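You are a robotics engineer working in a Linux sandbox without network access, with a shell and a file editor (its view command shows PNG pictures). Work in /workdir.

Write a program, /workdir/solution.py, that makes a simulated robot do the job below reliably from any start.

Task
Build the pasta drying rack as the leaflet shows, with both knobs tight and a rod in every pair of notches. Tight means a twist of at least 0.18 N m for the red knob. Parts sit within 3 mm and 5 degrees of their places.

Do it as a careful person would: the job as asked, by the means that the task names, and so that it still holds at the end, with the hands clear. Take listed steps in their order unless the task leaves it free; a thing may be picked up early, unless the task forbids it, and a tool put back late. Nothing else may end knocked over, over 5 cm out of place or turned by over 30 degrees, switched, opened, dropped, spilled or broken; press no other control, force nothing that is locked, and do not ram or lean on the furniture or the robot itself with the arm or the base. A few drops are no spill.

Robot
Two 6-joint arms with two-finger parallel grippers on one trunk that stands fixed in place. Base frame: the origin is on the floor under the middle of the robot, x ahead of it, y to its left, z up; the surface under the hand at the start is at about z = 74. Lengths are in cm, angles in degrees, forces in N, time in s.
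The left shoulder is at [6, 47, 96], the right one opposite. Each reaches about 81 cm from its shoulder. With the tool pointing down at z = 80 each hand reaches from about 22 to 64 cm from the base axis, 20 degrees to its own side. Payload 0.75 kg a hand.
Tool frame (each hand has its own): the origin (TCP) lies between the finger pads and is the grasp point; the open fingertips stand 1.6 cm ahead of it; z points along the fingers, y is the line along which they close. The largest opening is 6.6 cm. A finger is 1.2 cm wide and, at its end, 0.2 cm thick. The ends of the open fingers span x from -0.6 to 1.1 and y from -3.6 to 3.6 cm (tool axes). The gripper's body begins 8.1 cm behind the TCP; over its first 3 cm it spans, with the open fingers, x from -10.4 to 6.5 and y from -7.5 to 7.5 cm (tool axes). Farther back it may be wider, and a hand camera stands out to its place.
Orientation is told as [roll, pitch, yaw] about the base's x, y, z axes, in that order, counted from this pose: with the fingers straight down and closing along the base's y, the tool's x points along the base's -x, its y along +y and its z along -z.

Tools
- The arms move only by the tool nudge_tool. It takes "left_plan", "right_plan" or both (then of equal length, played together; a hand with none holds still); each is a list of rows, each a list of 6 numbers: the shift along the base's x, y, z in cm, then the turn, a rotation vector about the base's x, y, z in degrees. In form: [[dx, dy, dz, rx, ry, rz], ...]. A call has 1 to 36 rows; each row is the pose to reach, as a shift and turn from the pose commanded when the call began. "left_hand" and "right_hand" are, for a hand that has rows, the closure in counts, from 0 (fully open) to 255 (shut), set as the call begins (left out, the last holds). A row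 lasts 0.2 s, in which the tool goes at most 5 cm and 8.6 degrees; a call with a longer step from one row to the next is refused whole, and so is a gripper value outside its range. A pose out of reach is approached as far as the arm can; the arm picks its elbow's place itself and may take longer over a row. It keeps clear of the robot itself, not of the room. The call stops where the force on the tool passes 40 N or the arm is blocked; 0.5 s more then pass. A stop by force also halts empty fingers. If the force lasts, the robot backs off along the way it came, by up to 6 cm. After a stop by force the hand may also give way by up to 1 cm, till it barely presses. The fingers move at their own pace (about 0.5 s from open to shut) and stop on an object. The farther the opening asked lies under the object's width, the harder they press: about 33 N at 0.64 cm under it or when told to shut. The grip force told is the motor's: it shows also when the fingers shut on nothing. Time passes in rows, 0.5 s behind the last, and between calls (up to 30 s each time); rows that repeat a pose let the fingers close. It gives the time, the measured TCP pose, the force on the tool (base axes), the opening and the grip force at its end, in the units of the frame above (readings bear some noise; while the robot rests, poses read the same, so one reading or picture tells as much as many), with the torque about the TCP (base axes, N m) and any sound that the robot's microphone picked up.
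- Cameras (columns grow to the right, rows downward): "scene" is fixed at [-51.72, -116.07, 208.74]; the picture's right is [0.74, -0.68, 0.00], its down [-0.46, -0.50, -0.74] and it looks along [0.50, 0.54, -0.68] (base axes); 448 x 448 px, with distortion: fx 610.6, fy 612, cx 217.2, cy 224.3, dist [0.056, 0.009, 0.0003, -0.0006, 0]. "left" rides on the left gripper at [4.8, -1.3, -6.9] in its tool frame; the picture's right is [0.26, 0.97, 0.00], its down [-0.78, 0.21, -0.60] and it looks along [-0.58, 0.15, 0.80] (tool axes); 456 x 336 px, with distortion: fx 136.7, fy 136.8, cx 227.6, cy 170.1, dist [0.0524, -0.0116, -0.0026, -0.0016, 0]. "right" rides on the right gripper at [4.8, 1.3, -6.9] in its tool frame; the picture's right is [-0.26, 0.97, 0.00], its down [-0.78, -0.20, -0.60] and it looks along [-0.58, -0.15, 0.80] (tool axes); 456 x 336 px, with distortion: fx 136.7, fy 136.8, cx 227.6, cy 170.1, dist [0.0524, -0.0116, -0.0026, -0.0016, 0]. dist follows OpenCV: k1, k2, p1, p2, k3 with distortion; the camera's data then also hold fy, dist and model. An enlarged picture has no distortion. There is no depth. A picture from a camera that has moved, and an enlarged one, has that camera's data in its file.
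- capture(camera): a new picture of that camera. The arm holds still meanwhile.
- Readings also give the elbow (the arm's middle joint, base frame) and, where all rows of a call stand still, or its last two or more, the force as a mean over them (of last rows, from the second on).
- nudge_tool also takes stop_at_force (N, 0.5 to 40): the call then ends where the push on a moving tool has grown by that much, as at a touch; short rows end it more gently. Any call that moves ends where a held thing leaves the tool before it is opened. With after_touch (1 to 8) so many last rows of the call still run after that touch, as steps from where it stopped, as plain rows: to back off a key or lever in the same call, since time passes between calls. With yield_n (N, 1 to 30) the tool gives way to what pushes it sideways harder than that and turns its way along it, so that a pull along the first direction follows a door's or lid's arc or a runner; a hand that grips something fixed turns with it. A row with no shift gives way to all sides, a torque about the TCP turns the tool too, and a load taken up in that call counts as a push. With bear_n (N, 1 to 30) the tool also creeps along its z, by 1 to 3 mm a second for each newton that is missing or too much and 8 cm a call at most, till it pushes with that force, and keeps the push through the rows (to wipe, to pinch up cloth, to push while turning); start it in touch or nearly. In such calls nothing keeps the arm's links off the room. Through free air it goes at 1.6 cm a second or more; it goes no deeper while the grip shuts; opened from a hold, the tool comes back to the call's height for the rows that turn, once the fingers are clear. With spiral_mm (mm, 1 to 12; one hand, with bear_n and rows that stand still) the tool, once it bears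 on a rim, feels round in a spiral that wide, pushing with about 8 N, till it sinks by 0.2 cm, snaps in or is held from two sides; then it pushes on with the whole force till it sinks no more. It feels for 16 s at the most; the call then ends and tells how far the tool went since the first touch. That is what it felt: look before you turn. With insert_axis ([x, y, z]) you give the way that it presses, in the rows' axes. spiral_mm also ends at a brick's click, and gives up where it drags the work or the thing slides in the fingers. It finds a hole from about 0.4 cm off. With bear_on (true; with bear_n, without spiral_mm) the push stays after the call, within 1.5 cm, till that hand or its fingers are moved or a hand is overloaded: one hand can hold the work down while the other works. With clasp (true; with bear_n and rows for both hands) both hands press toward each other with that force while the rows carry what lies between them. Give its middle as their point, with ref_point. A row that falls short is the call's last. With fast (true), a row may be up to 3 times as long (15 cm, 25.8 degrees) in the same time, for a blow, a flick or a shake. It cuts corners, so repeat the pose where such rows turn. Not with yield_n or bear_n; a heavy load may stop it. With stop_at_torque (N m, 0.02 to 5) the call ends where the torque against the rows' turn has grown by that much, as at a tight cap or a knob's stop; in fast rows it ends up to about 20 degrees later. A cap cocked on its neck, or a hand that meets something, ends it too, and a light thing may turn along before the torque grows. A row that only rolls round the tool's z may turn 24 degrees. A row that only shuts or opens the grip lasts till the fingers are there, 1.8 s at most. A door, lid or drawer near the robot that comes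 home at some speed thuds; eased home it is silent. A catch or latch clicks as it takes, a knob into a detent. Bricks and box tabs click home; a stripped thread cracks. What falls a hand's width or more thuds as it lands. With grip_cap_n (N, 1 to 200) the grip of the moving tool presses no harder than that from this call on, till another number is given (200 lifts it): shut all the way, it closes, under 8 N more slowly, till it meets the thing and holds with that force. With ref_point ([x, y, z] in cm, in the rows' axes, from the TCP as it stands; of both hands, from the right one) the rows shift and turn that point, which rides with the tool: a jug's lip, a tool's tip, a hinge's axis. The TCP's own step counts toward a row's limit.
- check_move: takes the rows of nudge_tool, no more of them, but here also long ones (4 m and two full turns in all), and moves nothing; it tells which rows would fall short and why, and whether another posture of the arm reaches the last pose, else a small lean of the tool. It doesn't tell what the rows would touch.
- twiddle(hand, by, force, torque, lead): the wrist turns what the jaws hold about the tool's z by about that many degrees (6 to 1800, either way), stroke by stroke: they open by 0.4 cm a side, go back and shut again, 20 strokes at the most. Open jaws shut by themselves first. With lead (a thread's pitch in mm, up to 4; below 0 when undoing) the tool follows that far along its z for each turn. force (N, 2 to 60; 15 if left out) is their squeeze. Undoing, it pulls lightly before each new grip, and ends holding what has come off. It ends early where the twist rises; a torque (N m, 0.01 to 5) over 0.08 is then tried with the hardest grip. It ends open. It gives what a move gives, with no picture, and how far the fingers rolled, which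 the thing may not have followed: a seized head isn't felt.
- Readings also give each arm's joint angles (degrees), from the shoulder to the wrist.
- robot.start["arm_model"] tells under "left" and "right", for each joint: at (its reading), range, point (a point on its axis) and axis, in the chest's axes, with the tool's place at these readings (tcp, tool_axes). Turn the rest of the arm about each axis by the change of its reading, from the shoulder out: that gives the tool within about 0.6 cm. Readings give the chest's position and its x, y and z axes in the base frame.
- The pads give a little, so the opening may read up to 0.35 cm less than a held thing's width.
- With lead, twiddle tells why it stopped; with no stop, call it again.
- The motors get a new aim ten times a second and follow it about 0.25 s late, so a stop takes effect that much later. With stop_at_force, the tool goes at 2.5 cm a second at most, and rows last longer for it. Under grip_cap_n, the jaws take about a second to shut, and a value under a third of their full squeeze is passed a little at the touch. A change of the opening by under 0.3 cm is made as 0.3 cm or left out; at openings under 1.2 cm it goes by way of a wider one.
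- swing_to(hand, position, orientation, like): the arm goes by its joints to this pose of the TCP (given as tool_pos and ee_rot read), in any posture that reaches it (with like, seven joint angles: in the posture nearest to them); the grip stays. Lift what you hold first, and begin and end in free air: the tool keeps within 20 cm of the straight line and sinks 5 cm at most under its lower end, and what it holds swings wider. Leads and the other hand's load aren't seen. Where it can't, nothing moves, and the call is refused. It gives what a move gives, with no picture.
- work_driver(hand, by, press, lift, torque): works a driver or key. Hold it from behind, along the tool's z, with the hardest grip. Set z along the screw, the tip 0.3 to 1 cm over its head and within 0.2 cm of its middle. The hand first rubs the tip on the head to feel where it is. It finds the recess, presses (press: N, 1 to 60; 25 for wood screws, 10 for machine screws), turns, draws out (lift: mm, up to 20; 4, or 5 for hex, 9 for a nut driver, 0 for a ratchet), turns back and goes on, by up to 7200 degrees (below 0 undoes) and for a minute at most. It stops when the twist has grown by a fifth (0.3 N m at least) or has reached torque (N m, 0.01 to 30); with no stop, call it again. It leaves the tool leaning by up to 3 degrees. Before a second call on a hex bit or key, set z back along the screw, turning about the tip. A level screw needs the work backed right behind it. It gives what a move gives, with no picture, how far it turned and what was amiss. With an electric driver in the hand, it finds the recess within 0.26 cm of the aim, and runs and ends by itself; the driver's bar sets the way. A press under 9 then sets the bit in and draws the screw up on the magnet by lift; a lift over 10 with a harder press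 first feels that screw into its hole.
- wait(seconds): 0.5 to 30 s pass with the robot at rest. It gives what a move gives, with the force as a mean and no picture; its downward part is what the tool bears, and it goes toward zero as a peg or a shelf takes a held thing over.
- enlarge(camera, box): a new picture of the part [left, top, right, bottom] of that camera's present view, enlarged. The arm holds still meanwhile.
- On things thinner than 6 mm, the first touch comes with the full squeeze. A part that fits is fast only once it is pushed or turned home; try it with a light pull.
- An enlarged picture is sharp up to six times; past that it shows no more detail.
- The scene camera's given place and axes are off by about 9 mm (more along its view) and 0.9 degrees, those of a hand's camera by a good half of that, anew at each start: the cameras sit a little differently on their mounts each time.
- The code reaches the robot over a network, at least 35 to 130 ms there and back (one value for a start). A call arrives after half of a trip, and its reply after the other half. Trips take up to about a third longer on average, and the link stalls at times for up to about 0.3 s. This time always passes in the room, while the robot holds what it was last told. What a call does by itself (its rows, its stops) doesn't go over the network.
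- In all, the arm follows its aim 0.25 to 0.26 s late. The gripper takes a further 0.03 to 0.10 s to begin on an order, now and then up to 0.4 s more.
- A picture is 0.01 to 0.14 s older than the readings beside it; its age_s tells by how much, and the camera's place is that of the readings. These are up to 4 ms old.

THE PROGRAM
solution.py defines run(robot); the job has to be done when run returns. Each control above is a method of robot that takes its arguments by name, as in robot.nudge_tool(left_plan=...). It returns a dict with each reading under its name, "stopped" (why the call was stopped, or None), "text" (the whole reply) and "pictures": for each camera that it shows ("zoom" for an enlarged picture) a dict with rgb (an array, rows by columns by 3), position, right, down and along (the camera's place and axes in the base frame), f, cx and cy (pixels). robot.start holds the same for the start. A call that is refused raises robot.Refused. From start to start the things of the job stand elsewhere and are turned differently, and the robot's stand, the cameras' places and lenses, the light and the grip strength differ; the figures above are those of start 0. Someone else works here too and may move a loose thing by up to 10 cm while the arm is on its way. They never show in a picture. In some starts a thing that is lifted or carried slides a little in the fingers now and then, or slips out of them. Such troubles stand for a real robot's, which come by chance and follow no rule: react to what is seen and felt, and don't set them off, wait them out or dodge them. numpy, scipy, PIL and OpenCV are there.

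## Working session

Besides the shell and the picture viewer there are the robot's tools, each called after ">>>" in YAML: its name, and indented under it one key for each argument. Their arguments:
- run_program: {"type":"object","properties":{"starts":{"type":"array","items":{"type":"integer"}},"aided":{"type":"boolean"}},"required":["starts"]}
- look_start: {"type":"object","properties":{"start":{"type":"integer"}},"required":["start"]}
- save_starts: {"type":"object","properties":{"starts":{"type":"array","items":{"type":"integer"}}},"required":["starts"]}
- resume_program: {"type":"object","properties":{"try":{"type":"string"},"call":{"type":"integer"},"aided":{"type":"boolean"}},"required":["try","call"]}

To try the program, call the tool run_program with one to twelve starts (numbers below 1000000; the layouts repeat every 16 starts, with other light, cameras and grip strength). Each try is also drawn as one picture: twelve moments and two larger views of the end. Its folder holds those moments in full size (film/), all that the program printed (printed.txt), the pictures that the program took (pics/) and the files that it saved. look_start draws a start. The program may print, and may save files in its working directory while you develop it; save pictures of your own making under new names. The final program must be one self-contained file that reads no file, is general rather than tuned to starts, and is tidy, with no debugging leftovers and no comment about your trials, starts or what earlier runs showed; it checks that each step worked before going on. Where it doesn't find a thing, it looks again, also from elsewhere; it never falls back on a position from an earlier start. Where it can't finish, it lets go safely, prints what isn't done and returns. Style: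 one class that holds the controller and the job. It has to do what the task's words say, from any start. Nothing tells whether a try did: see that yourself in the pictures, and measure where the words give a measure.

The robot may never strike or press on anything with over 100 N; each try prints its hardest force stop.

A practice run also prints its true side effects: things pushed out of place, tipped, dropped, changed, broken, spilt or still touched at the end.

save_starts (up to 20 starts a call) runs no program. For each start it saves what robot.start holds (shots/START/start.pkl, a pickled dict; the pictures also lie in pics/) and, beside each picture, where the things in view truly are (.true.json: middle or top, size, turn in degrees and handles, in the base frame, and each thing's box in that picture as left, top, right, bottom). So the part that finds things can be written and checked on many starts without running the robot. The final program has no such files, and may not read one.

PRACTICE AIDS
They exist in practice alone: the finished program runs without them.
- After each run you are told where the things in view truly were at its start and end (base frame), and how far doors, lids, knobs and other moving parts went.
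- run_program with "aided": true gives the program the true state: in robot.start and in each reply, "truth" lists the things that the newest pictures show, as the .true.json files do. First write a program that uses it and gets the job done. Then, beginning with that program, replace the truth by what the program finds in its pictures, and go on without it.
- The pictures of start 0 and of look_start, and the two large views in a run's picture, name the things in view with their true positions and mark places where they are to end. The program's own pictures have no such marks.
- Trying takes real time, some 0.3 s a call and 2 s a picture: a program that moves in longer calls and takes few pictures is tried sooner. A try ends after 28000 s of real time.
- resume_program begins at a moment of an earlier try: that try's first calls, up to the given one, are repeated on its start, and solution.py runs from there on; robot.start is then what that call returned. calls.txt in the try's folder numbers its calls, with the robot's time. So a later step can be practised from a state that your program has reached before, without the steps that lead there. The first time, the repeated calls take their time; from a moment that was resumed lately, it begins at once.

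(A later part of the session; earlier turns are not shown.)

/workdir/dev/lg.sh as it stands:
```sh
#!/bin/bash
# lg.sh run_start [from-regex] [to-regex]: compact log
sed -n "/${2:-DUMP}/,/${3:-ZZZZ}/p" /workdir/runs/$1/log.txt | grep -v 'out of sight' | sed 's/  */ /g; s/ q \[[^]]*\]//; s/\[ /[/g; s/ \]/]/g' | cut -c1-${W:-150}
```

```bash
cd /workdir; W=170 dev/lg.sh 040_start54 'SLIDE' '^\[210 ' | grep -v -E '^\[[0-9]+ [0-9]+s\] (rod|bearer|knob|upright|left)|drive left|settled| v [0-9]+ (rod|right|left)' | head -130; grep -n "def part_shapes" -A62 src/b_models.py
```

```text
[83 108s] SLIDE [44. -22. 74. 0. 0. -77.65]
[83 108s] GRASP right base 1 13
[84 112s] drive right 33 3.9s at [46.15 -8.56 83.41] miss [0.03 -0.05 -0.31 -0.11 0.03 -0.02] F [-5.7, -6.0, 1.3] o 3.09
[85 112s] v 31 base 1 OK q=0.84/0.58 n=184 d [-0.09 0.03 0.07 -0.08 -0.1 -0.03]
[86 113s] drive right 3 1.5s at [46.74 -8.52 79.6] miss [0.05 0.1 0.06 -0.12 -0.04 0.35] F [-5.0, -5.9, 1.9] o 3.09
[87 113s] v 32 base 1 OK q=0.85/0.50 n=106 d [-0.01 0.01 0.04 -0.17 -0.06 -0.01]
[88 115s] drive right 2 1.8s at [47.17 -8.31 77.21] miss [0.04 -0.01 -0.01 -0.19 0.06 -0.08] F [-6.3, -5.7, 2.4] o 3.09
[89 116s] gripped 1.46
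[90 117s] drive right 3 1.4s at [46.41 -10.9 77.05] miss [0.75 -1.24 0.17 -0.26 -0.29 -0.49] F [5.9, 10.4, -4.2] o 1.47
[91 117s] v 33 base 1 OK q=0.79/0.50 n=80 d [-0.02 0.22 -0. -0.11 -0.07 -0.45]
[92 119s] drive right 4 1.9s at [46.25 -14.7 76.96] miss [0.76 -1.27 0.26 -0.12 -0.45 -1.03] F [5.0, 9.8, -4.6] o 1.47
[93 119s] v 34 base 1 OK q=0.79/0.50 n=81 d [-0. -0.06 -0.01 -0.13 -0.06 0.18]
[94 121s] drive right 4 2.1s at [46.56 -18.88 76.89] miss [0.44 -0.88 0.33 0.06 -0.37 -1.75] F [3.8, 5.9, 0.5] o 1.46
[95 121s] v 35 base 1 OK q=0.77/0.50 n=80 d [0. -0.07 -0.01 -0.14 -0.09 0.19]
[96 123s] drive right 4 1.7s at [46.49 -22.42 76.85] miss [0.51 -1.12 0.37 -0.03 -0.73 -1.43] F [5.3, 7.6, -0.5] o 1.46
[97 123s] v 36 base 1 OK q=0.78/0.50 n=80 d [-0.01 0.02 -0.03 -0.11 -0.09 -0.08]
[98 124s] drive right 4 1.7s at [46.59 -26.42 76.83] miss [0.37 -0.93 0.39 0.31 -0.65 -1.23] F [6.5, 6.7, -0.9] o 1.47
[99 124s] v 37 base 1 OK q=0.76/0.50 n=81 d [0. -0.01 -0.03 -0.1 -0.08 0.03]
[100 126s] drive right 4 1.7s at [46.69 -30.27 76.79] miss [0.24 -0.86 0.43 0.07 -0.45 -1.26] F [4.6, 6.2, -0.2] o 1.46
[101 126s] v 38 base 1 OK q=0.74/0.46 n=80 d [-0.01 0. -0.05 -0.11 -0.06 -0.03]
[102 128s] drive right 4 1.7s at [46.72 -34.11 76.78] miss [0.19 -0.81 0.44 0.09 -0.75 -1.14] F [5.6, 5.3, -0.8] o 1.46
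[103 128s] v 39 base 1 OK q=0.71/0.50 n=80 d [-0. 0.02 -0.03 -0.02 -0.1 -0.01]
[104 129s] drive right 1 1.2s at [46.75 -34.4 76.79] miss [0.16 -0.52 0.42 0.18 -0.76 -0.96] F [7.3, 5.5, -1.9] o 1.46
[105 129s] v 40 base 1 OK q=0.72/0.42 n=81 d [0. 0. -0.04 -0.05 -0.12 0.01]
[106 130s] drive right 1 1.2s at [46.77 -34.45 76.82] miss [-0.03 0.05 -0.02 0.05 -0.01 -0.07] F [-6.4, -1.6, 1.0] o 1.46
[108 134s] drive right 4 1.4s at [46.06 -34.67 82.68] miss [-0.21 -0. 0.06 0.01 -0.36 -0.32] F [7.2, 1.4, -3.6] o 2.55
[109 135s] drive right 15 1.9s at [46.21 -19.92 95.41] miss [-0.11 0.06 0.12 0.31 0.38 0.36] F [-6.4, -4.1, -1.7] o 6.55
[110 135s] v 41 base 1 OK q=0.87/0.59 n=253 d [0.08 0.02 0.03 -0.02 -0.05 -0.04]
[110 135s] SLID [-0.36 0.4 0. -0. 0. 0.95]
[110 135s] DUMP f00.pkl call 110
[110 135s] FILL tray
[110 135s] GRASP right tray 1 1
[111 139s] drive right 20 3.8s at [51.92 -52.7 82.22] miss [0.06 0.06 -0.12 -0.09 0.22 0.22] F [1.6, -0.6, 2.3] o 2.55
[112 139s] v 42 tray 1 OK q=0.81/0.50 n=328 d [0.24 0.04 -0.13 -0.15 0.09 0.11]
[113 141s] drive right 3 1.4s at [51.94 -52.44 78.56] miss [-0.02 -0.03 0.04 0.24 0.01 0.03] F [0.8, 0.0, 2.8] o 2.55
[114 141s] v 43 tray 1 OK q=0.76/0.48 n=236 d [0.04 0.02 -0.06 -0.1 0.11 0.33]
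[115 142s] drive right 2 1.9s at [51.88 -52.37 76.02] miss [0.03 -0.04 0.08 0.03 -0.3 0.06] F [0.2, -0.2, 3.2] o 2.55
[116 144s] gripped 0.24
[117 145s] drive right 5 1.4s at [51.82 -52.27 81.82] miss [0.05 -0.05 0.18 -0.11 -0.43 -0.28] F [1.9, 0.0, -5.5] o 0.24
[118 145s] v 44 tray 1 OK q=0.80/0.39 n=58 d [0.03 -0.05 0.16 -0.08 -0.63 -0.46]
[119 148s] drive right 16 2.7s at [49.12 -23.78 82.85] miss [0.05 -0. -0.36 -0.26 0.31 -0.13] F [0.7, -0.2, 0.7] o 0.24
[120 149s] drive right 1 0.8s at [49.22 -23.84 82.26] miss [-0.14 0.06 0.02 -0.01 -0.14 0.09] F [-6.1, -2.8, 1.0] o 0.24
[121 149s] v 45 tray 1 OK q=0.87/0.50 n=56 d [0.04 -0.01 0.03 -0.21 -0.14 0.05]
[121 149s] SETBACK RuntimeError('base 1 is not where it was') ['assemble', 'fill', 'fit_part', 'look_at_seat']
[121 149s] DUMP set121.pkl call 121
[122 153s] drive right 27 3.9s at [33.03 -50.26 104.04] miss [-0.03 -0.04 -0.04 -0.06 0.36 -0.15] F [5.4, -0.7, 0.3] o 0.24
[131 164s] drive right 38 3.4s at [43.8 -8.96 106.75] miss [0.2 -0.04 0.25 0.32 -0.52 0.21] F [-7.5, -8.3, -6.1] o 0.24
[133 166s] drive right 13 1.7s at [29.23 -8.83 103.92] miss [-0.23 -0.17 0.08 -0.03 0.61 -0.02] F [4.3, 9.4, 1.7] o 0.24
[135 168s] drive right 21 2.2s at [28.92 -33.08 104.13] miss [0.08 0.08 -0.13 -0.31 0.37 0.31] F [3.1, 3.4, 0.8] o 0.24
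[137 170s] drive right 10 1.8s at [43.9 -33.01 103.6] miss [0.1 0.01 0.4 0.14 -0.73 -0.11] F [-5.2, -2.3, -2.5] o 0.24
[139 172s] drive right 17 2.1s at [44.03 -58.06 104.25] miss [-0.03 0.06 -0.25 0.33 0.41 -0.29] F [8.1, -1.7, 1.2] o 0.24
[141 174s] drive right 10 1.8s at [29.08 -58. 104.17] miss [-0.08 -0. -0.17 0.02 0.23 0.34] F [4.7, -2.9, 0.6] o 0.24
[142 174s] rating base 1 0.69 [43.64 -21.61 75.53]
[142 174s] rating base 1 0.69 [43.67 -21.67 75.53]
[142 174s] v 50 base 1 OK q=0.86/0.52 n=169 d [0.05 -0.07 0.02 -0.02 -0.06 -1.74]
[142 174s] rating upright 1 0.28 [35.9 -51.89 75.3]
[142 174s] rating upright 2 0.59 [32.8 -27.93 75.3]
[142 174s] rating bearer 1 0.63 [30.62 3.51 74.9]
[142 174s] rating bearer 2 0.65 [23.29 7.22 74.9]
[142 174s] rating knob 1 0.56 [30.89 -59.49 75.1]
[142 174s] rating knob 2 0.55 [27.58 -32.54 75.1]
[142 174s] rating rod 1 0.69 [45.71 42.89 75.64]
[142 174s] rating rod 2 0.68 [46.5 46.01 75.62]
[142 174s] rating rod 3 0.7 [44.13 36.67 75.63]
[142 174s] rating rod 4 0.69 [44.9 39.79 75.64]
[142 174s] rating rod 5 0.7 [43.37 33.56 75.62]
[142 174s] rating rod 6 0.66 [47.24 49.08 75.72]
[142 174s] rating rod 7 0.69 [42.63 30.44 75.6]
[142 174s] rating rod 8 0.69 [41.84 27.34 75.59]
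[142 174s] rating upright 1 0.26 [36.33 -53.08 75.3]
[142 174s] rating upright 1 0.35 [36.77 -54.72 75.3]
[142 174s] rating upright 1 0.32 [37. -55.59 75.3]
[142 174s] rating upright 1 0.28 [36.56 -53.95 75.3]
[142 174s] v 52 upright 1 OK q=0.54/0.08 n=98 d [0.01 -0.01 -1.16 0.15 -0. -0.1]
[142 174s] v 53 upright 1 OK q=0.44/0.06 n=59 d [-0.11 0.17 -0.54 0.18 0.13 0.09]
[142 174s] right bias [-0.81 0.03 0.12 1.89 0.64 -1.14] sd [0.1 0.09 0.14 0.07 0.11 0.14] cam [3.99 1.86 -6.25]
[142 174s] base 1 [43.58 -21.7 75.53] -76.8 on None
[142 174s] tray 1 [32.47 -53.15 103.15] 179.2 on right
[142 174s] DUMP stock142.pkl call 142
[142 174s] DUMP f00.pkl call 142
[142 174s] FILL tray
[144 182s] drive right 31 3.8s at [48.95 -23.84 82.09] miss [0.14 0. 0.37 0.03 -0.35 0.04] F [-5.7, -4.1, 0.3] o 0.24
[145 183s] drive right 1 0.8s at [48.9 -23.92 82.] miss [0.1 0.07 0.26 0.01 -0.17 -0.38] F [8.1, 4.4, -4.4] o 0.24
[146 183s] v 56 tray 1 OK q=0.84/0.50 n=54 d [0.05 -0.01 -0.1 -0.27 -2.25 0.24]
[146 183s] SETBACK RuntimeError('base 1 is not where it was') ['assemble', 'fill', 'fit_part', 'look_at_seat']
[146 183s] DUMP set146.pkl call 146
[147 187s] drive right 26 3.8s at [32.87 -50.34 104.49] miss [0.13 0.04 -0.49 0.07 0.3 0.12] F [6.7, -0.7, 0.1] o 0.24
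[156 199s] drive right 38 3.5s at [39.98 -4.97 103.61] miss [0.02 -0.03 0.39 0.29 -0.47 -0.2] F [-6.4, -9.2, -5.3] o 0.24
[158 200s] drive right 10 1.8s at [25.01 -5.04 103.81] miss [-0.01 0.04 0.19 0.23 0.38 0.46] F [3.6, 7.8, 0.3] o 0.24
[160 203s] drive right 22 2.2s at [25.09 -28.87 104.45] miss [-0.09 -0.13 -0.45 -0.5 0.32 0.01] F [4.7, 3.5, 1.1] o 0.24
[162 204s] drive right 10 1.7s at [39.95 -29.01 103.52] miss [0.05 0.01 0.48 0.46 -0.78 -0.03] F [-4.9, -3.5, -2.9] o 0.24
[164 206s] drive right 18 2.2s at [39.88 -54.03 104.31] miss [0.12 0.03 -0.31 0.49 0.7 -0.11] F [6.4, -0.7, 1.7] o 0.24
[166 208s] drive right 10 1.7s at [25.03 -54.02 104.11] miss [-0.03 0.02 -0.11 0.04 0.55 0.09] F [4.4, -0.7, 0.6] o 0.24
[167 208s] rating base 1 0.68 [43.58 -21.7 75.53]
[167 208s] rating base 1 0.68 [44. -23. 75.53]
[167 208s] v 61 base 1 OK q=0.85/0.52 n=171 d [0.08 -0.01 0.01 -0.02 -0.05 0.05]
[167 208s] rating upright 1 0.26 [37.13 -56.44 75.3]
[167 208s] rating upright 2 0.32 [32.79 -27.92 75.3]
[167 208s] rating bearer 1 0.61 [30.61 3.51 74.9]
[167 208s] rating bearer 2 0.62 [23.27 7.22 74.9]
[167 208s] rating knob 1 0.54 [30.89 -59.48 75.1]
[167 208s] rating knob 2 0.55 [27.58 -32.53 75.1]
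[167 208s] rating rod 1 0.69 [45.69 42.89 75.64]
[167 208s] rating rod 2 0.69 [46.49 46.01 75.62]
[167 208s] rating rod 3 0.69 [44.12 36.68 75.63]
[167 208s] rating rod 4 0.69 [44.88 39.79 75.64]
[167 208s] rating rod 5 0.69 [43.36 33.56 75.62]
[167 208s] rating rod 6 0.64 [47.23 49.09 75.72]
[167 208s] rating rod 7 0.69 [42.61 30.45 75.6]
[167 208s] rating rod 8 0.69 [41.83 27.34 75.59]
[167 208s] rating upright 1 0.59 [32.66 -26.41 75.3]
[167 208s] rating upright 1 0.61 [32.9 -27.28 75.3]
[167 208s] v 64 upright 1 OK q=0.58/0.49 n=20 d [-0. 0.05 0.47 -0.72 0.01 -0.]
[167 208s] v 62 upright 1 OK q=0.82/0.50 n=88 d [0.02 0.03 0.16 0.42 0.12 0.13]
[167 208s] rating upright 2 0.41 [36.66 -54.74 75.3]
[167 208s] rating upright 2 0.45 [37.1 -56.39 75.3]
[167 208s] rating upright 2 0.62 [37.34 -57.26 75.3]
[167 208s] rating upright 2 0.5 [36.9 -55.61 75.3]
[167 208s] v 65 upright 2 OK q=0.73/0.50 n=48 d [0.01 -0.07 1.94 -0.6 0.06 0.01]
[167 208s] v 64 upright 2 OK q=0.84/0.50 n=59 d [0.02 -0.05 0.11 -0.28 0.09 0.]
[167 208s] right bias [-0.79 0.05 0.03 1.9 0.58 -1.13] sd [0.12 0.1 0.14 0.07 0.11 0.13] cam [3.99 1.86 -6.25]
[167 208s] base 1 [43.62 -21.66 75.53] -76.7 on None
[167 208s] tray 1 [28.46 -49.16 103.03] 179.6 on right
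[167 208s] DUMP stock167.pkl call 167
[167 208s] LAY right tray 1 [47.5 -50.5 74.]
[169 217s] drive right 23 2.8s at [41.75 -48.49 79.41] miss [0.15 0.02 0.43 0.04 -0.66 0.02] F [-3.8, -0.8, 0.6] o 0.24
[170 217s] v 67 tray 1 OK q=0.68/0.01 n=58 d [-0.01 -0.02 -0.07 -0.31 -1.03 0.08]
[171 218s] drive right 2 1.5s at [41.85 -48.39 76.68] miss [0.03 -0.04 0. -0.04 -0.25 0.45] F [0.6, -0.2, 3.9] o 0.25
[172 219s] drive right 1 1.1s at [41.89 -48.42 76.09] miss [-0.01 -0.01 -0.31 -0.04 0.27 -0.06] F [-2.4, 0.2, 15.2] o 0.25
[174 222s] drive right 5 1.5s at [41.97 -48.02 82.18] miss [-0.04 0.01 -0.13 -0.23 0.22 -0.43] F [0.2, -0.1, -5.2] o 2.25
32:    def part_shapes(self):
33-        block = self.block
34-        inner, outer, board, rail = SOCKET_X - SOCKET_HALF, SOCKET_X + SOCKET_HALF, (0, BASE_TOP), (BASE_TOP, 3.05)
35-        base = [block(inner, 6.5, board, PINE)]
36-        walls = [0.83, *np.add.outer(NOTCHES, (-NOTCH_HALF, NOTCH_HALF)).ravel(), 12.9]
37-        bearer = []
38-        for s in (-1, 1):
39-            base += [block((s * outer, s * 14), 6.5, board, PINE),
40-                     block((inner, outer), (s * SOCKET_HALF, s * 6.5), board, PINE),
41-                     block((-inner, -outer), (s * SOCKET_HALF, s * 6.5), board, PINE),
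42-                     block((s * inner, s * outer), SOCKET_HALF, (0, 0.5), PINE, drawn=False),
43-                     block((s * 9.15, s * 9.75), 3.5, rail, WALNUT), block(7, (s * 5.15, s * 5.75), rail, WALNUT)]
44-            bearer += [block(walls[0], (s * walls[0], s * 1.3), (0, BEARER_TOP), WALNUT)]
45-            bearer += [block((s * walls[0], s * walls[-1]), 1.3, (0, NOTCH_FLOOR), WALNUT)]
46-            for a, b in s * np.reshape(walls, (-1, 2)):
47-                ridge = (a + 0.15 * s * (abs(a) > 1), b - 0.15 * s * (abs(b) < 12))
48-                bearer += [block((a, b), 1.3, (NOTCH_FLOOR, 1.55), WALNUT),
49-                           block((a, b), 1.3, (1.55, BEARER_TOP), WALNUT, top=(ridge, 1.3))]
50-        head = POST_LENGTH + HEAD_TENON
51-        upright = [block(1.29, 1.29, (0, POST_LENGTH), PINE), block(1, 1, (0, 0.2 - FOOT_TENON), PINE),
52-                   block(1, 1, (0.2 - FOOT_TENON, -FOOT_TENON), PINE, top=(0.85, 0.85)),
53-                   block(0.8, 0.8, (POST_LENGTH, head - 0.2), PINE),
54-                   block(0.8, 0.8, (head - 0.2, head), PINE, top=(0.65, 0.65))]
55-        tray = [block(9.02, 4.45, (1.779, 1.78), STEEL), block(8.45, 5.02, (1.779, 1.78), STEEL),
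56-                block(8.9, 4.9, (1.777, 1.778), STEEL, drawn=False), block(8.9, 4.9, (0, 1.77), ANY, drawn=False)]
57-        bead = [(13.4, ROD_RADIUS), (13.7, BEAD_RADIUS), (14.2, BEAD_RADIUS), (14.6, 0.35)]
58-        return {"base": self.shape(base), "tray": self.shape(tray), "bearer": self.shape(bearer),
59-                "upright": self.shape(upright, [(head, 0.29), (POST_LENGTH + BEARER_TOP + STUD, 0.29)], STEEL),
60-                "knob": self.shape((), [(0, 1.36), (0.6, 1.515), (1.74, 1.515), (2.2, 1.11)], RED),
61-                "rod": self.shape((), [(-z, r) for z, r in bead[::-1]] + bead, PINE)}
62-
63-    def finger_shape(self, opening):
64-        """Both fingers as tapered blocks, from sections of (z, x span, y span beyond the opening)."""
65-        sections = [(1.46, (-0.2, 0.79), (0, 0.16)), (-2.0, (-1.47, 1.44), (0.34, 1.73)),
66-                    (-3.4, (-2.1, 1.8), (0.4, 2.4)), (-5.0, (-3.2, 2.7), (0.5, 2.7)), (-8.0, (-3.2, 2.7), (0.5, 2.7))]
67-        return self.shape([self.block(x0, s * (opening / 2 + np.array(y0)), (z0, z1), BLACK, drawn=z0 > 0,
68-                                      top=(x1, s * (opening / 2 + np.array(y1))))
69-                           for (z0, x0, y0), (z1, x1, y1) in zip(sections, sections[1:]) for s in (-1, 1)])
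```

```bash
cd /workdir; ls; wc -l src/*.py; cat src/a_head.py
```

```text
__pycache__
dev
pics
rack.py
runs
shots
solution.py
src
start0
tab.py
   162 src/a_head.py
    30 src/b_init.py
    69 src/b_models.py
   183 src/c_vision.py
    38 src/d_kin.py
   139 src/e_state.py
   161 src/f_motion.py
   192 src/g_plan.py
   190 src/h_survey.py
   341 src/i_grasp.py
   158 src/j_site.py
   303 src/k_job.py
  1966 total
"""Builds the pasta drying rack: tray, uprights, bearers, knobs and rods, in the leaflet's order.

Every part has a small 3-D model whose edges are fitted to the hand cameras' pictures. One Kalman
filter holds the poses of the parts together with the joint offsets and camera mounts of both arms,
so the arms calibrate themselves while they work. Lengths are in cm, angles in radians unless named
otherwise, and a pose is a 4x4 matrix.
"""
from itertools import islice
from types import SimpleNamespace

import cv2
import numpy as np
from scipy.linalg import eigvalsh
from scipy.sparse.csgraph import shortest_path
from scipy.spatial.transform import Rotation

HANDS = ("right", "left")
TABLE_Z, PLATFORM_X, PLATFORM_Z, PLATFORM_MARGIN = 74.0, 16.5, 83.5, 2.0
SHOULDER = {"right": np.array([6.0, -47.0, 96.0]), "left": np.array([6.0, 47.0, 96.0])}
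UPPER_ARM, FOREARM, HAND, ELBOW_BEND = np.hypot(30, 5.955), 30.0, 20.0, np.arctan2(5.955, 30)
JOINT_LIMITS = np.radians([[-100, -60, 2, -172, -102, -172], [100, 69, 172, 172, 123, 172]])
JOINT_SIGNS = {"right": np.ones(6), "left": np.array([-1, 1, 1, -1, 1, -1])}
JOINT_STICTION = np.radians([0.12, 0.73, 0.34, 0.12, 0.2, 0.15])
SMALLEST_STEP = np.radians([0.11, 0.05, 0.05, 0.06, 0.06, 0.1])
JOINT_STIFFNESS = 100 * np.array([43, 265, 300, 10, 37, 10.0])  # N cm per radian
TUCKED = np.radians([-10, 85])  # shoulder and elbow with the hand high and drawn in
JOINT_LEVERS = np.array([45, 45, 35, 15, 20, 10])
TOOL_DOWN = np.diag([-1.0, 1.0, -1.0, 1.0])
MAX_OPENING = 6.6
FINGERTIP = np.array([0.3, 0.0, 1.46])
APPROACH, RELEASE, FORK, SITE_LIMIT = 6.0, 1.1, 0.8, 40
TOUCH = 25  # N; beyond what the joints' friction makes of the force reading
PICTURE = np.array([456, 336])
CELL = 1 / 3
MAP_X, MAP_Y = np.meshgrid(np.arange(14, 92, CELL), np.arange(-95, 85, CELL), indexing="ij")

PINE, WALNUT, RED, STEEL, BLACK, ANY, GREEN = range(7)

BASE_TOP, SOCKET_X, SOCKET_HALF = 2.6, 11.5, 1.03
POST_LENGTH, FOOT_TENON, HEAD_TENON, STUD = 17.0, 2.0, 1.72, 0.8
BEARER_TOP, NOTCH_FLOOR, NOTCH_HALF = 1.8, 0.9, 0.55
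NOTCHES = (3.2, 6.0, 8.8, 11.6)
ROD_RADIUS, BEAD_RADIUS = 0.5, 0.73
CAUGHT = 0.55  # a knob's height over its bearer once the thread has taken

# Rough hulls for keeping clear: the corners of a box, and a radius round it.
HULLS = {"base": ((-14, -6.5, 0), (14, 6.5, 2.9), 0.0), "tray": ((-9, -5, 0), (9, 5, 1.8), 0.0),
         "upright": ((-1.3, -1.3, -2), (1.3, 1.3, 19.2), 0.0), "bearer": ((-12.9, -1.3, 0), (12.9, 1.3, 1.8), 0.0),
         "knob": ((-0.4, -0.4, 1.1), (0.4, 0.4, 1.1), 1.15), "rod": ((0, 0, -14), (0, 0, 14), 0.55)}
# Fitting: the leading point; its height over the seat where it is just clear, where the close fit begins and where it is
# let go; how well to aim; where to look from; how hard to press; how far the part may have slid in the fingers; and the
# points by which its seat is judged.
FITTING = {kind: SimpleNamespace(**dict(zip("tip clear entry last play degrees view force slide marks".split(), values)))
           for kind, *values in (
    ("tray", (0, 0, 0), 0.6, 0.6, -0.1, 0.12, 0.8, (0, 0, -2), 2, (2.5, 15), [(7, 4, 0), (-7, 4, 0), (0, -4, 0)]),
    ("upright", (0, 0, -FOOT_TENON), FOOT_TENON, FOOT_TENON, -0.1, 0.08, 0.7, (0, 0, -3), 10, (2.5, 12), [(0, 0, 0), (0, 0, 5)]),
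    ("bearer", (0, 0, 0), BEARER_TOP + STUD, HEAD_TENON, -0.1, 0.08, 0.7, (0, 4, 0), 10, (1, 12), [(5, 0, 0), (-5, 0, 0)]),
    ("knob", (0, 0, 0), STUD, STUD, CAUGHT, 0.06, 1.0, (-2.5, 0, 0), 4, (0.4, 5), [(0, 0, 0), (0, 0, 2)]),
    ("rod", (0, 0, 0), 1.0, 1.0, 0.15, 0.13, 0.45, (0, 0, -1), 0, (3, 15), [(0, 0, SOCKET_X), (0, 0, -SOCKET_X)]))}
# How much farther from the robot each try aims: from the side a socket looks too near, and a tray can land on a rail.
BEYOND = {"upright": (0.17, 0.0, 0.38, 0.17), "tray": (-0.08, -0.28, 0.15, -0.4)}
# How far askew a part may sit in the fingers, in degrees about the tool's axes; flat faces lie square to the pads.
ASKEW = {"tray": (3, 3, 1.5), "upright": (0.35, 3, 0.5), "bearer": (0.35, 3, 0.5), "knob": (3, 3, 1.5), "rod": (3, 3, 0.35)}
# How loosely a part lies in its seat: shifts and degrees, in its own axes.
SEATED = {"tray": ((0.1, 0.1, 0.04), (0.3, 0.2, 0.7)), "upright": ((0.03, 0.03, 0.06), (0.7, 0.7, 1)),
          "bearer": ((0.04, 0.04, 0.06), (0.5, 0.3, 1.2)), "knob": ((0.03, 0.03, 0.08), 0.2), "rod": ((0.04, 0.04, 0.15), 0.15)}
MISFIT = 0.45
STROKE = 160  # degrees either way
TWIST_ENOUGH, TWIST_AIM = 0.2, 0.29  # N m; a weak grip slips short of the aim
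PART_COUNTS = {"base": 1, "tray": 1, "upright": 2, "bearer": 2, "knob": 2, "rod": 8}


def shift(x=0.0, y=0.0, z=0.0):
    """Pose(s) of a pure translation."""
    place = np.stack(np.broadcast_arrays(x, y, z), -1)
    pose = np.tile(np.eye(4), place.shape[:-1] + (1, 1))
    pose[..., :3, 3] = place
    return pose


def turn(axis, angle):
    """Pose(s) of a rotation about the x, y or z axis."""
    i, j = {"x": (1, 2), "y": (2, 0), "z": (0, 1)}[axis]
    pose = np.tile(np.eye(4), np.shape(angle) + (1, 1))
    pose[..., i, i] = pose[..., j, j] = np.cos(angle)
    pose[..., j, i] = np.sin(angle)
    pose[..., i, j] = -np.sin(angle)
    return pose


def spin(axis, degrees):
    return turn(axis, np.radians(degrees))


def invert(pose):
    return np.linalg.inv(pose)


def carry(pose, points):
    """Points of a frame, told in the frame that the pose(s) are given in."""
    return points @ np.swapaxes(pose[..., :3, :3], -1, -2) + pose[..., None, :3, 3]


def to_pose(twist):
    """Pose from a shift and a rotation vector."""
    pose = shift(*twist[:3])
    pose[:3, :3] = cv2.Rodrigues(np.array(twist[3:], float))[0]
    return pose


def to_twist(pose):
    return np.r_[pose[:3, 3], Rotation.from_matrix(pose[:3, :3]).as_rotvec()]


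def gap(start, end):
    """Shift and turn, in the base's axes, that lead from one pose to another."""
    return np.r_[end[:3, 3] - start[:3, 3], Rotation.from_matrix(end[:3, :3] @ start[:3, :3].T).as_rotvec()]


def advance(pose, step):
    """The pose after a shift and turn given in the base's axes."""
    moved = to_pose(step) @ pose
    moved[:3, 3] = pose[:3, 3] + step[:3]
    return moved


def adjoint(pose):
    """Matrix that takes a small twist from a frame to its parent frame."""
    matrix = np.zeros((6, 6))
    matrix[:3, :3] = matrix[3:, 3:] = pose[:3, :3]
    matrix[:3, 3:] = np.cross(pose[:3, 3], pose[:3, :3].T).T
    return matrix


def variance(shifts, degrees):
    """Covariance of a twist from the standard deviations of its shifts and turns."""
    return np.diag(np.r_[np.broadcast_to(shifts, 3), np.radians(np.broadcast_to(degrees, 3))] ** 2)


def upright_tool(x, y, z, yaw=0.0, lean=0.0):
    """Pose(s) of a tool that points down, turned by `yaw` and leaning forward by `lean` degrees."""
    return shift(x, y, z) @ spin("z", yaw) @ spin("y", -np.asarray(lean)) @ TOOL_DOWN


def ramp(value, zero, one):
    return np.clip((value - zero) / (one - zero), 0, 1)


# How each part shows from above: material, half length, half width, and the ways it can lie on the table.
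LYING = {"base": (PINE, 14, 6.5, [np.eye(4)]), "tray": (STEEL, 9, 5, [np.eye(4)]),
         "upright": (PINE, 10.3, 1.3, [shift(z=1.3) @ spin("y", a) @ shift(z=-z) for a in (90, -90) for z in (7.5, 9.2)]),
         "bearer": (WALNUT, 12.9, 1.3, [np.eye(4)]),
         "knob": (RED, 1.4, 1.4, [np.eye(4)]),
         "rod": (PINE, 14.6, 0.5, [shift(z=1.3) @ spin("y", 90)])}
# Further ways in which a part can lie after a fall.
TUMBLED = {"bearer": [shift(z=z) @ spin("x", a) @ shift(z=-0.9) for a, z in ((90, 1.3), (180, 0.9), (270, 1.3))],
           "knob": [shift(z=2.2) @ spin("x", 180), *(shift(z=1.5) @ spin("z", range(0, 360, 30)) @ spin("y", 90) @ shift(z=-1.1))]}
SYMMETRY = {kind: spin("z", np.arange(0, 360, step))
            for kind, step in dict(base=180, tray=180, upright=90, bearer=180, knob=30, rod=30).items()}
SYMMETRY["rod"] = np.vstack([SYMMETRY["rod"], spin("x", 180) @ SYMMETRY["rod"]])
```

```bash
cd /workdir; cat src/k_job.py
```

```text
    # ------------------------------------------------------------------ fitting the parts

    def target(self, seat):
        """Where a seat truly is, by the measured poses of the parts that it rests on."""
        poses = [self.where(on.part) @ invert(on.pose) @ seat.pose for on in seat.on]
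        if len(poses) == 1:
            return poses[0]
        a, b = (poses[0] @ shift(z=SOCKET_X))[:3, 3], (poses[1] @ shift(z=-SOCKET_X))[:3, 3]
        pose = advance(poses[0], np.r_[(a + b) / 2 - poses[0][:3, 3], np.cross(poses[0][:3, 2], (a - b) / np.linalg.norm(a - b))])
        return pose @ shift(z=(invert(pose) @ self.where(self.base) @ seat.pose)[2, 3] / 2)

    def misfit(self, seat):
        """How far a seat's part is from its place."""
        marks = np.array(FITTING[seat.kind].marks)
        return np.linalg.norm(carry(self.where(seat.part), marks) - carry(self.target(seat), marks), axis=1).max()

    def look_at_rack(self, view):
        """Measures the rack's frame in a picture. Tells for each of its parts whether it showed."""
        moves = [(self.base, (0.04, 0.04, 0.003), (0.03, 0.03, 0.15), None)]
        for seat in self.seats[:5]:
            if seat.part:
                moves.append((seat.part, 0.005, (0.1, 0.1, 0.3) if seat.kind == "upright" else 0.05, self.where(seat.part)))
        return {move[0].name: seen for move, seen in zip(moves, self.follow(view, moves))}

    def look_at_part(self, view, part):
        """Measures a part in its seat. Tells whether it showed there."""
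        return self.track(view, part, *SEATED[part.kind], self.where(part))

    def look_at_seat(self, seat):
        """Measures the held part and what it is to rest on, in one picture."""
        seen = self.look_at_rack(self.in_hand(self.right))
        if True not in seen.values() or all(seen[on.part.name] is False for on in seat.on):
            raise RuntimeError(f"{seat.on[0].part.name} is not where it was")
        if not self.holds_well(self.right):
            raise RuntimeError(f"{self.right.load.name} has slid in the fingers")

    def hover(self, seat, height, offset=(0, 0, 0)):
        """The tool's pose with the held part some height over its seat."""
        return shift(*seat.aim_off + (0, 0, height)) @ self.target(seat) @ invert(self.right.load.pose) @ shift(*offset)

    def height(self, seat):
        """How high the held part is over its seat."""
        return gap(self.hover(seat, 0), self.where(self.right))[2]

    def push(self, arm, point, force):
        """Presses down with a force at a point of the tool, then eases off."""
        aim = arm.aim
        lead = self.give(arm, arm.joints, point, (0, 0, -force))
        if force and self.play(arm, [aim + lead * share for share in (0.33, 0.67, 1, 1)]):
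            self.play(arm, [aim])

    def line_up(self, seat):
        """Brings the held part to where it almost touches its seat. Returns its leading point, in the tool's frame."""
        arm, way = self.right, FITTING[seat.kind]
        tip = carry(arm.load.pose, np.array([way.tip]))[0]
        self.settle(arm, self.hover(seat, way.clear + 0.8), tip, (0.15, 0.15, 0.3), way.degrees, 2)
        self.look_at_seat(seat)
        self.settle(arm, self.hover(seat, way.entry + 0.35), tip, (way.play, way.play, 0.22), way.degrees, 5)
        return tip

    def engaged(self, seat):
        """Whether a tenon that sticks is in its hole, so that drawing it out would lift the other part along."""
        self.in_hand(self.right)
        miss = gap(self.target(seat), self.where(self.right.load))
        return miss[2] < FITTING[seat.kind].entry - 0.6 and np.linalg.norm(miss[3:5]) < np.radians(4)

    def lower_into(self, seat):
        """Lowers the held part into its seat. Tells whether it went in."""
        arm, way, tip = self.right, FITTING[seat.kind], self.line_up(seat)
        tenon = way.entry > 1.5
        for height in [way.entry - 0.7] * tenon + [way.last]:
            self.glide(arm, self.hover(seat, height), 0.25, free=False)
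            if self.height(seat) > height + 0.3 and not way.force:
                self.glide(arm, self.hover(seat, height - 0.15), 0.25, free=False)
            hindered = self.height(seat) > height + 0.4
            if hindered:
                self.push(arm, tip, way.force / 2)
            if hindered and not (self.engaged(seat) if tenon and height < 0 else self.height(seat) < height + 0.4):
                return False
        if way.force:
            self.push(arm, tip, way.force)
            if self.height(seat) > way.last + 0.4:
                self.push(arm, tip, 1.8 * way.force)
        else:
            self.settle(arm, self.hover(seat, way.last), tip, (0.09, 0.09, 0.4), 1, 3)
        return True

    def start_thread(self, seat):
        """Sets the held knob on its stud and turns it a little. Tells whether a light pull lifts the bearer along."""
        arm, knob, bearer = self.right, self.right.load, seat.on[0].part
        self.line_up(seat)
        self.raise_by(arm, 0.3 - self.height(seat), 0.15, free=False)
        self.roll(arm, np.degrees(arm.aim[5]) + 69, 23)
        rolled = turn("z", gap(self.where(knob), self.target(seat))[5])
        self.reframe(knob, rolled)
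        for _ in range(3):
            if self.height(seat) < STUD + 0.35:
                self.glide(arm, self.hover(seat, STUD + 0.6), 0.3)
        view = self.photograph(arm)
        self.look_at_load(arm, view)
        known, lying, fits = self.cov.copy(), bearer.pose, []
        lift = self.where(bearer)[:3, :3].T @ gap(self.hover(seat, CAUGHT), self.where(arm))[:3]
        self.loosen(bearer, (0.1, 0.1, 0.15), 1)
        for bearer.pose in (lying @ shift(*lift), lying):
            fits += filter(None, [self.sight(view, bearer)])
        self.cov, fit = known, max(fits, key=lambda each: each.quality + each.weakest, default=None)
        if fit and (invert(fit.pose) @ self.relation(knob, arm.camera)[0])[2, 3] > BEARER_TOP + STUD + 0.1:
            self.reframe(knob, invert(rolled))
            return False
        self.glide(arm, self.hover(seat, CAUGHT - 0.15), 0.3, free=False)
        self.push(arm, (0, 0, 0), FITTING["knob"].force)
        return True

    def fit_part(self, seat):
        """Puts the part in the right hand into its seat."""
        arm, part, way = self.right, self.right.load, FITTING[seat.kind]
        cost, joints, symmetry = self.placings(arm, seat.kind, self.target(seat), invert(part.pose)[None], self.obstacles(), 0.2)
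        if not np.isfinite(cost[0]):
            raise RuntimeError(f"{part.name} can't be fitted as it is held")
        self.reframe(part, invert(symmetry[0]))
        self.withdraw(self.left)
        self.travel(arm, joints[0])
        for beyond in BEYOND.get(seat.kind, np.zeros(4)):
            target = self.target(seat)
            away = (target - self.where(arm.camera))[:3, 3] * (1, 1, 0)
            if seat.kind == "tray":
                away = target[:3, 1] * np.copysign(1, target[0, 1])
            seat.aim_off = beyond * away / np.linalg.norm(away)
            views = [self.hover(seat, way.clear + 1.2, np.multiply(way.view, (1, side, 1))) for side in (1, -1)]
            self.glide(arm, min(views, key=lambda pose: np.linalg.norm(pose[:3, 3] - SHOULDER["right"])))
            self.look_at_seat(seat)
            if self.start_thread(seat) if seat.kind == "knob" else self.lower_into(seat):
                break
            self.raise_by(arm, way.clear + 1.2 - self.height(seat))
        else:
            raise RuntimeError(f"{part.name} does not go in")
        support = seat.on[0].part
        self.put(part, support, invert(self.where(support)) @ self.target(seat) @ shift(z=CAUGHT * (seat.kind == "knob")), 0.02, 0.05)
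        seat.part, part.seat, arm.load = part, seat, None

    def regrip(self, seat):
        """Winds the open hand back round a knob and grips it again. Returns how high the knob stands over its bearer."""
        arm, knob = self.right, seat.part
        self.set_fingers(arm, 4.0)
        self.roll(arm, -STROKE, 23)
        view = self.photograph(arm)
        self.look_at_rack(view)
        if not self.look_at_part(view, knob) or np.linalg.norm(gap(self.target(seat), self.where(knob))[:2]) > 0.35:
            raise RuntimeError(f"{knob.name} is not on its stud")
        self.reframe(knob, turn("z", gap(self.where(knob), self.where(arm) @ TOOL_DOWN)[5]))
        self.settle(arm, self.where(knob) @ shift(z=1.95) @ TOOL_DOWN, (0, 0, 1), (0.1, 0.1, 0.25), 1.2, 3)
        self.set_fingers(arm, 0)
        return gap(self.target(seat), self.where(knob))[2]

    def wring(self, friction):
        """Turns a gripped knob on by a few small steps. Returns the highest twist felt beyond the friction."""
        arm, twists = self.right, []
        while len(twists) < 5 and max(twists, default=0) < TWIST_AIM:
            self.roll(arm, np.degrees(arm.aim[5]) + 3.5, 4)
            twists.append(arm.twist - friction)
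        return max(twists)

    def tighten(self, seat):
        """Screws a knob down stroke by stroke until the wrist feels the twist asked for, then turns its bearer square again."""
        arm, bearer, down, frictions, twists = self.right, seat.on[0], False, [0.04], []
        if arm.gripping:
            self.roll(arm, STROKE, 23, stop_at_torque=0.12)
        else:
            joints = self.placings(arm, "knob", self.target(seat), self.grasps["knob"].poses[:1], self.obstacles(seat.part))[1]
            self.travel(arm, joints[0], 4.0)
        for _ in range(24):
            height = self.regrip(seat)
            if twists and max(twists) > max(TWIST_AIM - 0.02 * (len(twists) - 1), TWIST_ENOUGH):
                skew = np.degrees(gap(self.where(self.base) @ bearer.pose, self.where(bearer.part))[5])
                self.roll(arm, np.degrees(arm.aim[5]) + np.clip(skew, -4, 0), 4)
                return
            if down and height < 0.25:
                twist = self.wring(np.median(frictions).clip(0, 0.15))
                if twist > 0.08:
                    twists.append(twist)
                    continue
            down = not self.roll(arm, STROKE, 23 if height > 0.15 else 12, stop_at_torque=0.12)
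            if height > 0.15 and not down:
                frictions.append(arm.twist)
            down = down or height < 0.08
        raise RuntimeError(f"{seat.part.name} does not get tight")

    def fill(self, seat):
        """Fetches the handiest part of a seat's kind, fits it, lets go and sees that it sits."""
        def effort(part):
            self.level(part)
            if part.parent in self.arms or self.middle(part)[2] > TABLE_Z + 3:
                return -1 - (part.parent in self.arms)
            return min(self.pickings(arm, part.kind, self.where(part), self.obstacles(part)).min() for arm in self.arms)

        if not seat.part:
            loose = [part for part in self.parts if part.kind == seat.kind and not part.seat and not part.lost]
            if not loose:
                raise RuntimeError(f"no loose {seat.kind} is in sight")
            part = min(loose, key=effort)
            self.fetch(part, self.wanted(seat, self.target(seat), self.obstacles(part)), self.where(self.base))
            self.fit_part(seat)
        if seat.kind == "knob":
            self.tighten(seat)
        seat.done = True
        if self.right.gripping:
            self.release(self.right)
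            view = self.photograph(self.right)
            self.loosen(seat.part, *SEATED[seat.kind], self.where(seat.part))
            self.look_at_rack(view)
            if self.look_at_part(view, seat.part) is False or self.misfit(seat) > MISFIT:
                raise RuntimeError(f"{seat.part.name} seems not to sit")

    def inspect(self):
        """Looks the rack over from above, and empties the seats whose parts are gone or don't sit."""
        filled = [seat for seat in self.seats if seat.part]
        top = self.where(self.base) @ shift(z=BASE_TOP + (POST_LENGTH + 2) * (len(filled) > 1))
        looks = []
        for x, yaw in ((SOCKET_X - 2, 60), (2 - SOCKET_X, -60)):
            view = self.look_over((top @ shift(x))[:3, 3], 10, yaw)
            looks.append(self.look_at_rack(view))
            looks[-1].update({seat.part.name: self.look_at_part(view, seat.part) for seat in filled if seat.kind in ("knob", "rod")})
        if not any(True in look.values() for look in looks):
            raise RuntimeError("the rack is not where it was")
        for seat in filled[::-1]:
            part, seen = seat.part, [look[seat.part.name] for look in looks]
            gone = False in seen and True not in seen
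            fast = seat.kind == "knob" and seat.done or any(on is seat for other in self.seats if other.part for on in other.on)
            if not fast and (gone or self.misfit(seat) > MISFIT + STUD * (seat.kind == "knob")):
                self.attach(part, None)
                seat.part, seat.done, part.seat, part.lost, part.fallen = None, False, None, gone, gone

    # ------------------------------------------------------------------ the job

    def recover(self):
        """After a setback: frees the hands, and looks anew for the base, the loose parts and those in their seats."""
        for arm in self.arms:
            if arm.gripping and not arm.load:
                self.release(arm)
        for arm in self.arms:
            self.withdraw(arm)
        views = self.survey(offset=(0, 0, 4, -3)[self.stalls % 4])
        if self.table is not None:
            self.find_base(views)
        if any(seat.part for seat in self.seats):
            self.inspect()
        self.take_stock(views)
        for part in self.parts:
            if part.fallen and not part.lost and part.parent is None and part.kind in TUMBLED:
                self.identify(part, part.spot, [self.look_over(self.middle(part), 7)])
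        for arm in self.arms:
            if arm.load and self.stalls > 1:
                self.lay_aside(arm, self.where(self.base))

    def assemble(self):
        """Does what is left of the leaflet's steps, and checks the whole."""
        if not self.seats[1].part or self.stalls > 1 and self.site_cost(self.where(self.base)) == np.inf:
            self.prepare_site()
        for seat in self.seats:
            if not seat.done:
                self.fill(seat)
        self.inspect()
        if not all(seat.done for seat in self.seats):
            raise RuntimeError("a part has left its seat")

    def attempt(self, *steps):
        """Runs steps until one meets a setback. Tells whether all went through."""
        try:
            for step in steps:
                step()
            return True
        except (RuntimeError, ValueError, self.robot.Refused) as setback:
            print(f"Setback: {setback}")
            return False

    def clear_hands(self):
        for arm in self.arms:
            if arm.load:
                self.attempt(lambda: self.lay_aside(arm, self.where(self.base)))
            if arm.gripping and not arm.load:
                self.release(arm)
        for arm in self.arms:
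            self.attempt(lambda: self.withdraw(arm))

    def carry_on(self, steps):
        """Runs steps, and after each setback recovers and assembles on, for as long as the rack keeps growing."""
        furthest = 0
        while self.stalls < 8 and not self.attempt(*steps):
            done, steps = sum(seat.done for seat in self.seats), [self.recover, self.assemble]
            self.stalls, furthest = 1 + self.stalls * (done <= furthest), max(done, furthest)
        self.clear_hands()

    def build(self):
        for arm in self.arms:
            self.anchor(arm)
        self.attempt(lambda: self.take_stock(self.survey()))
        self.carry_on([self.recover] * any(part.lost for part in self.parts) + [self.assemble])
        missing = [seat.kind for seat in self.seats if not seat.done]
        print(f"Not done: {', '.join(missing)}" if missing else "The rack is built.")


def run(robot):
    RackBuilder(robot).build()
```

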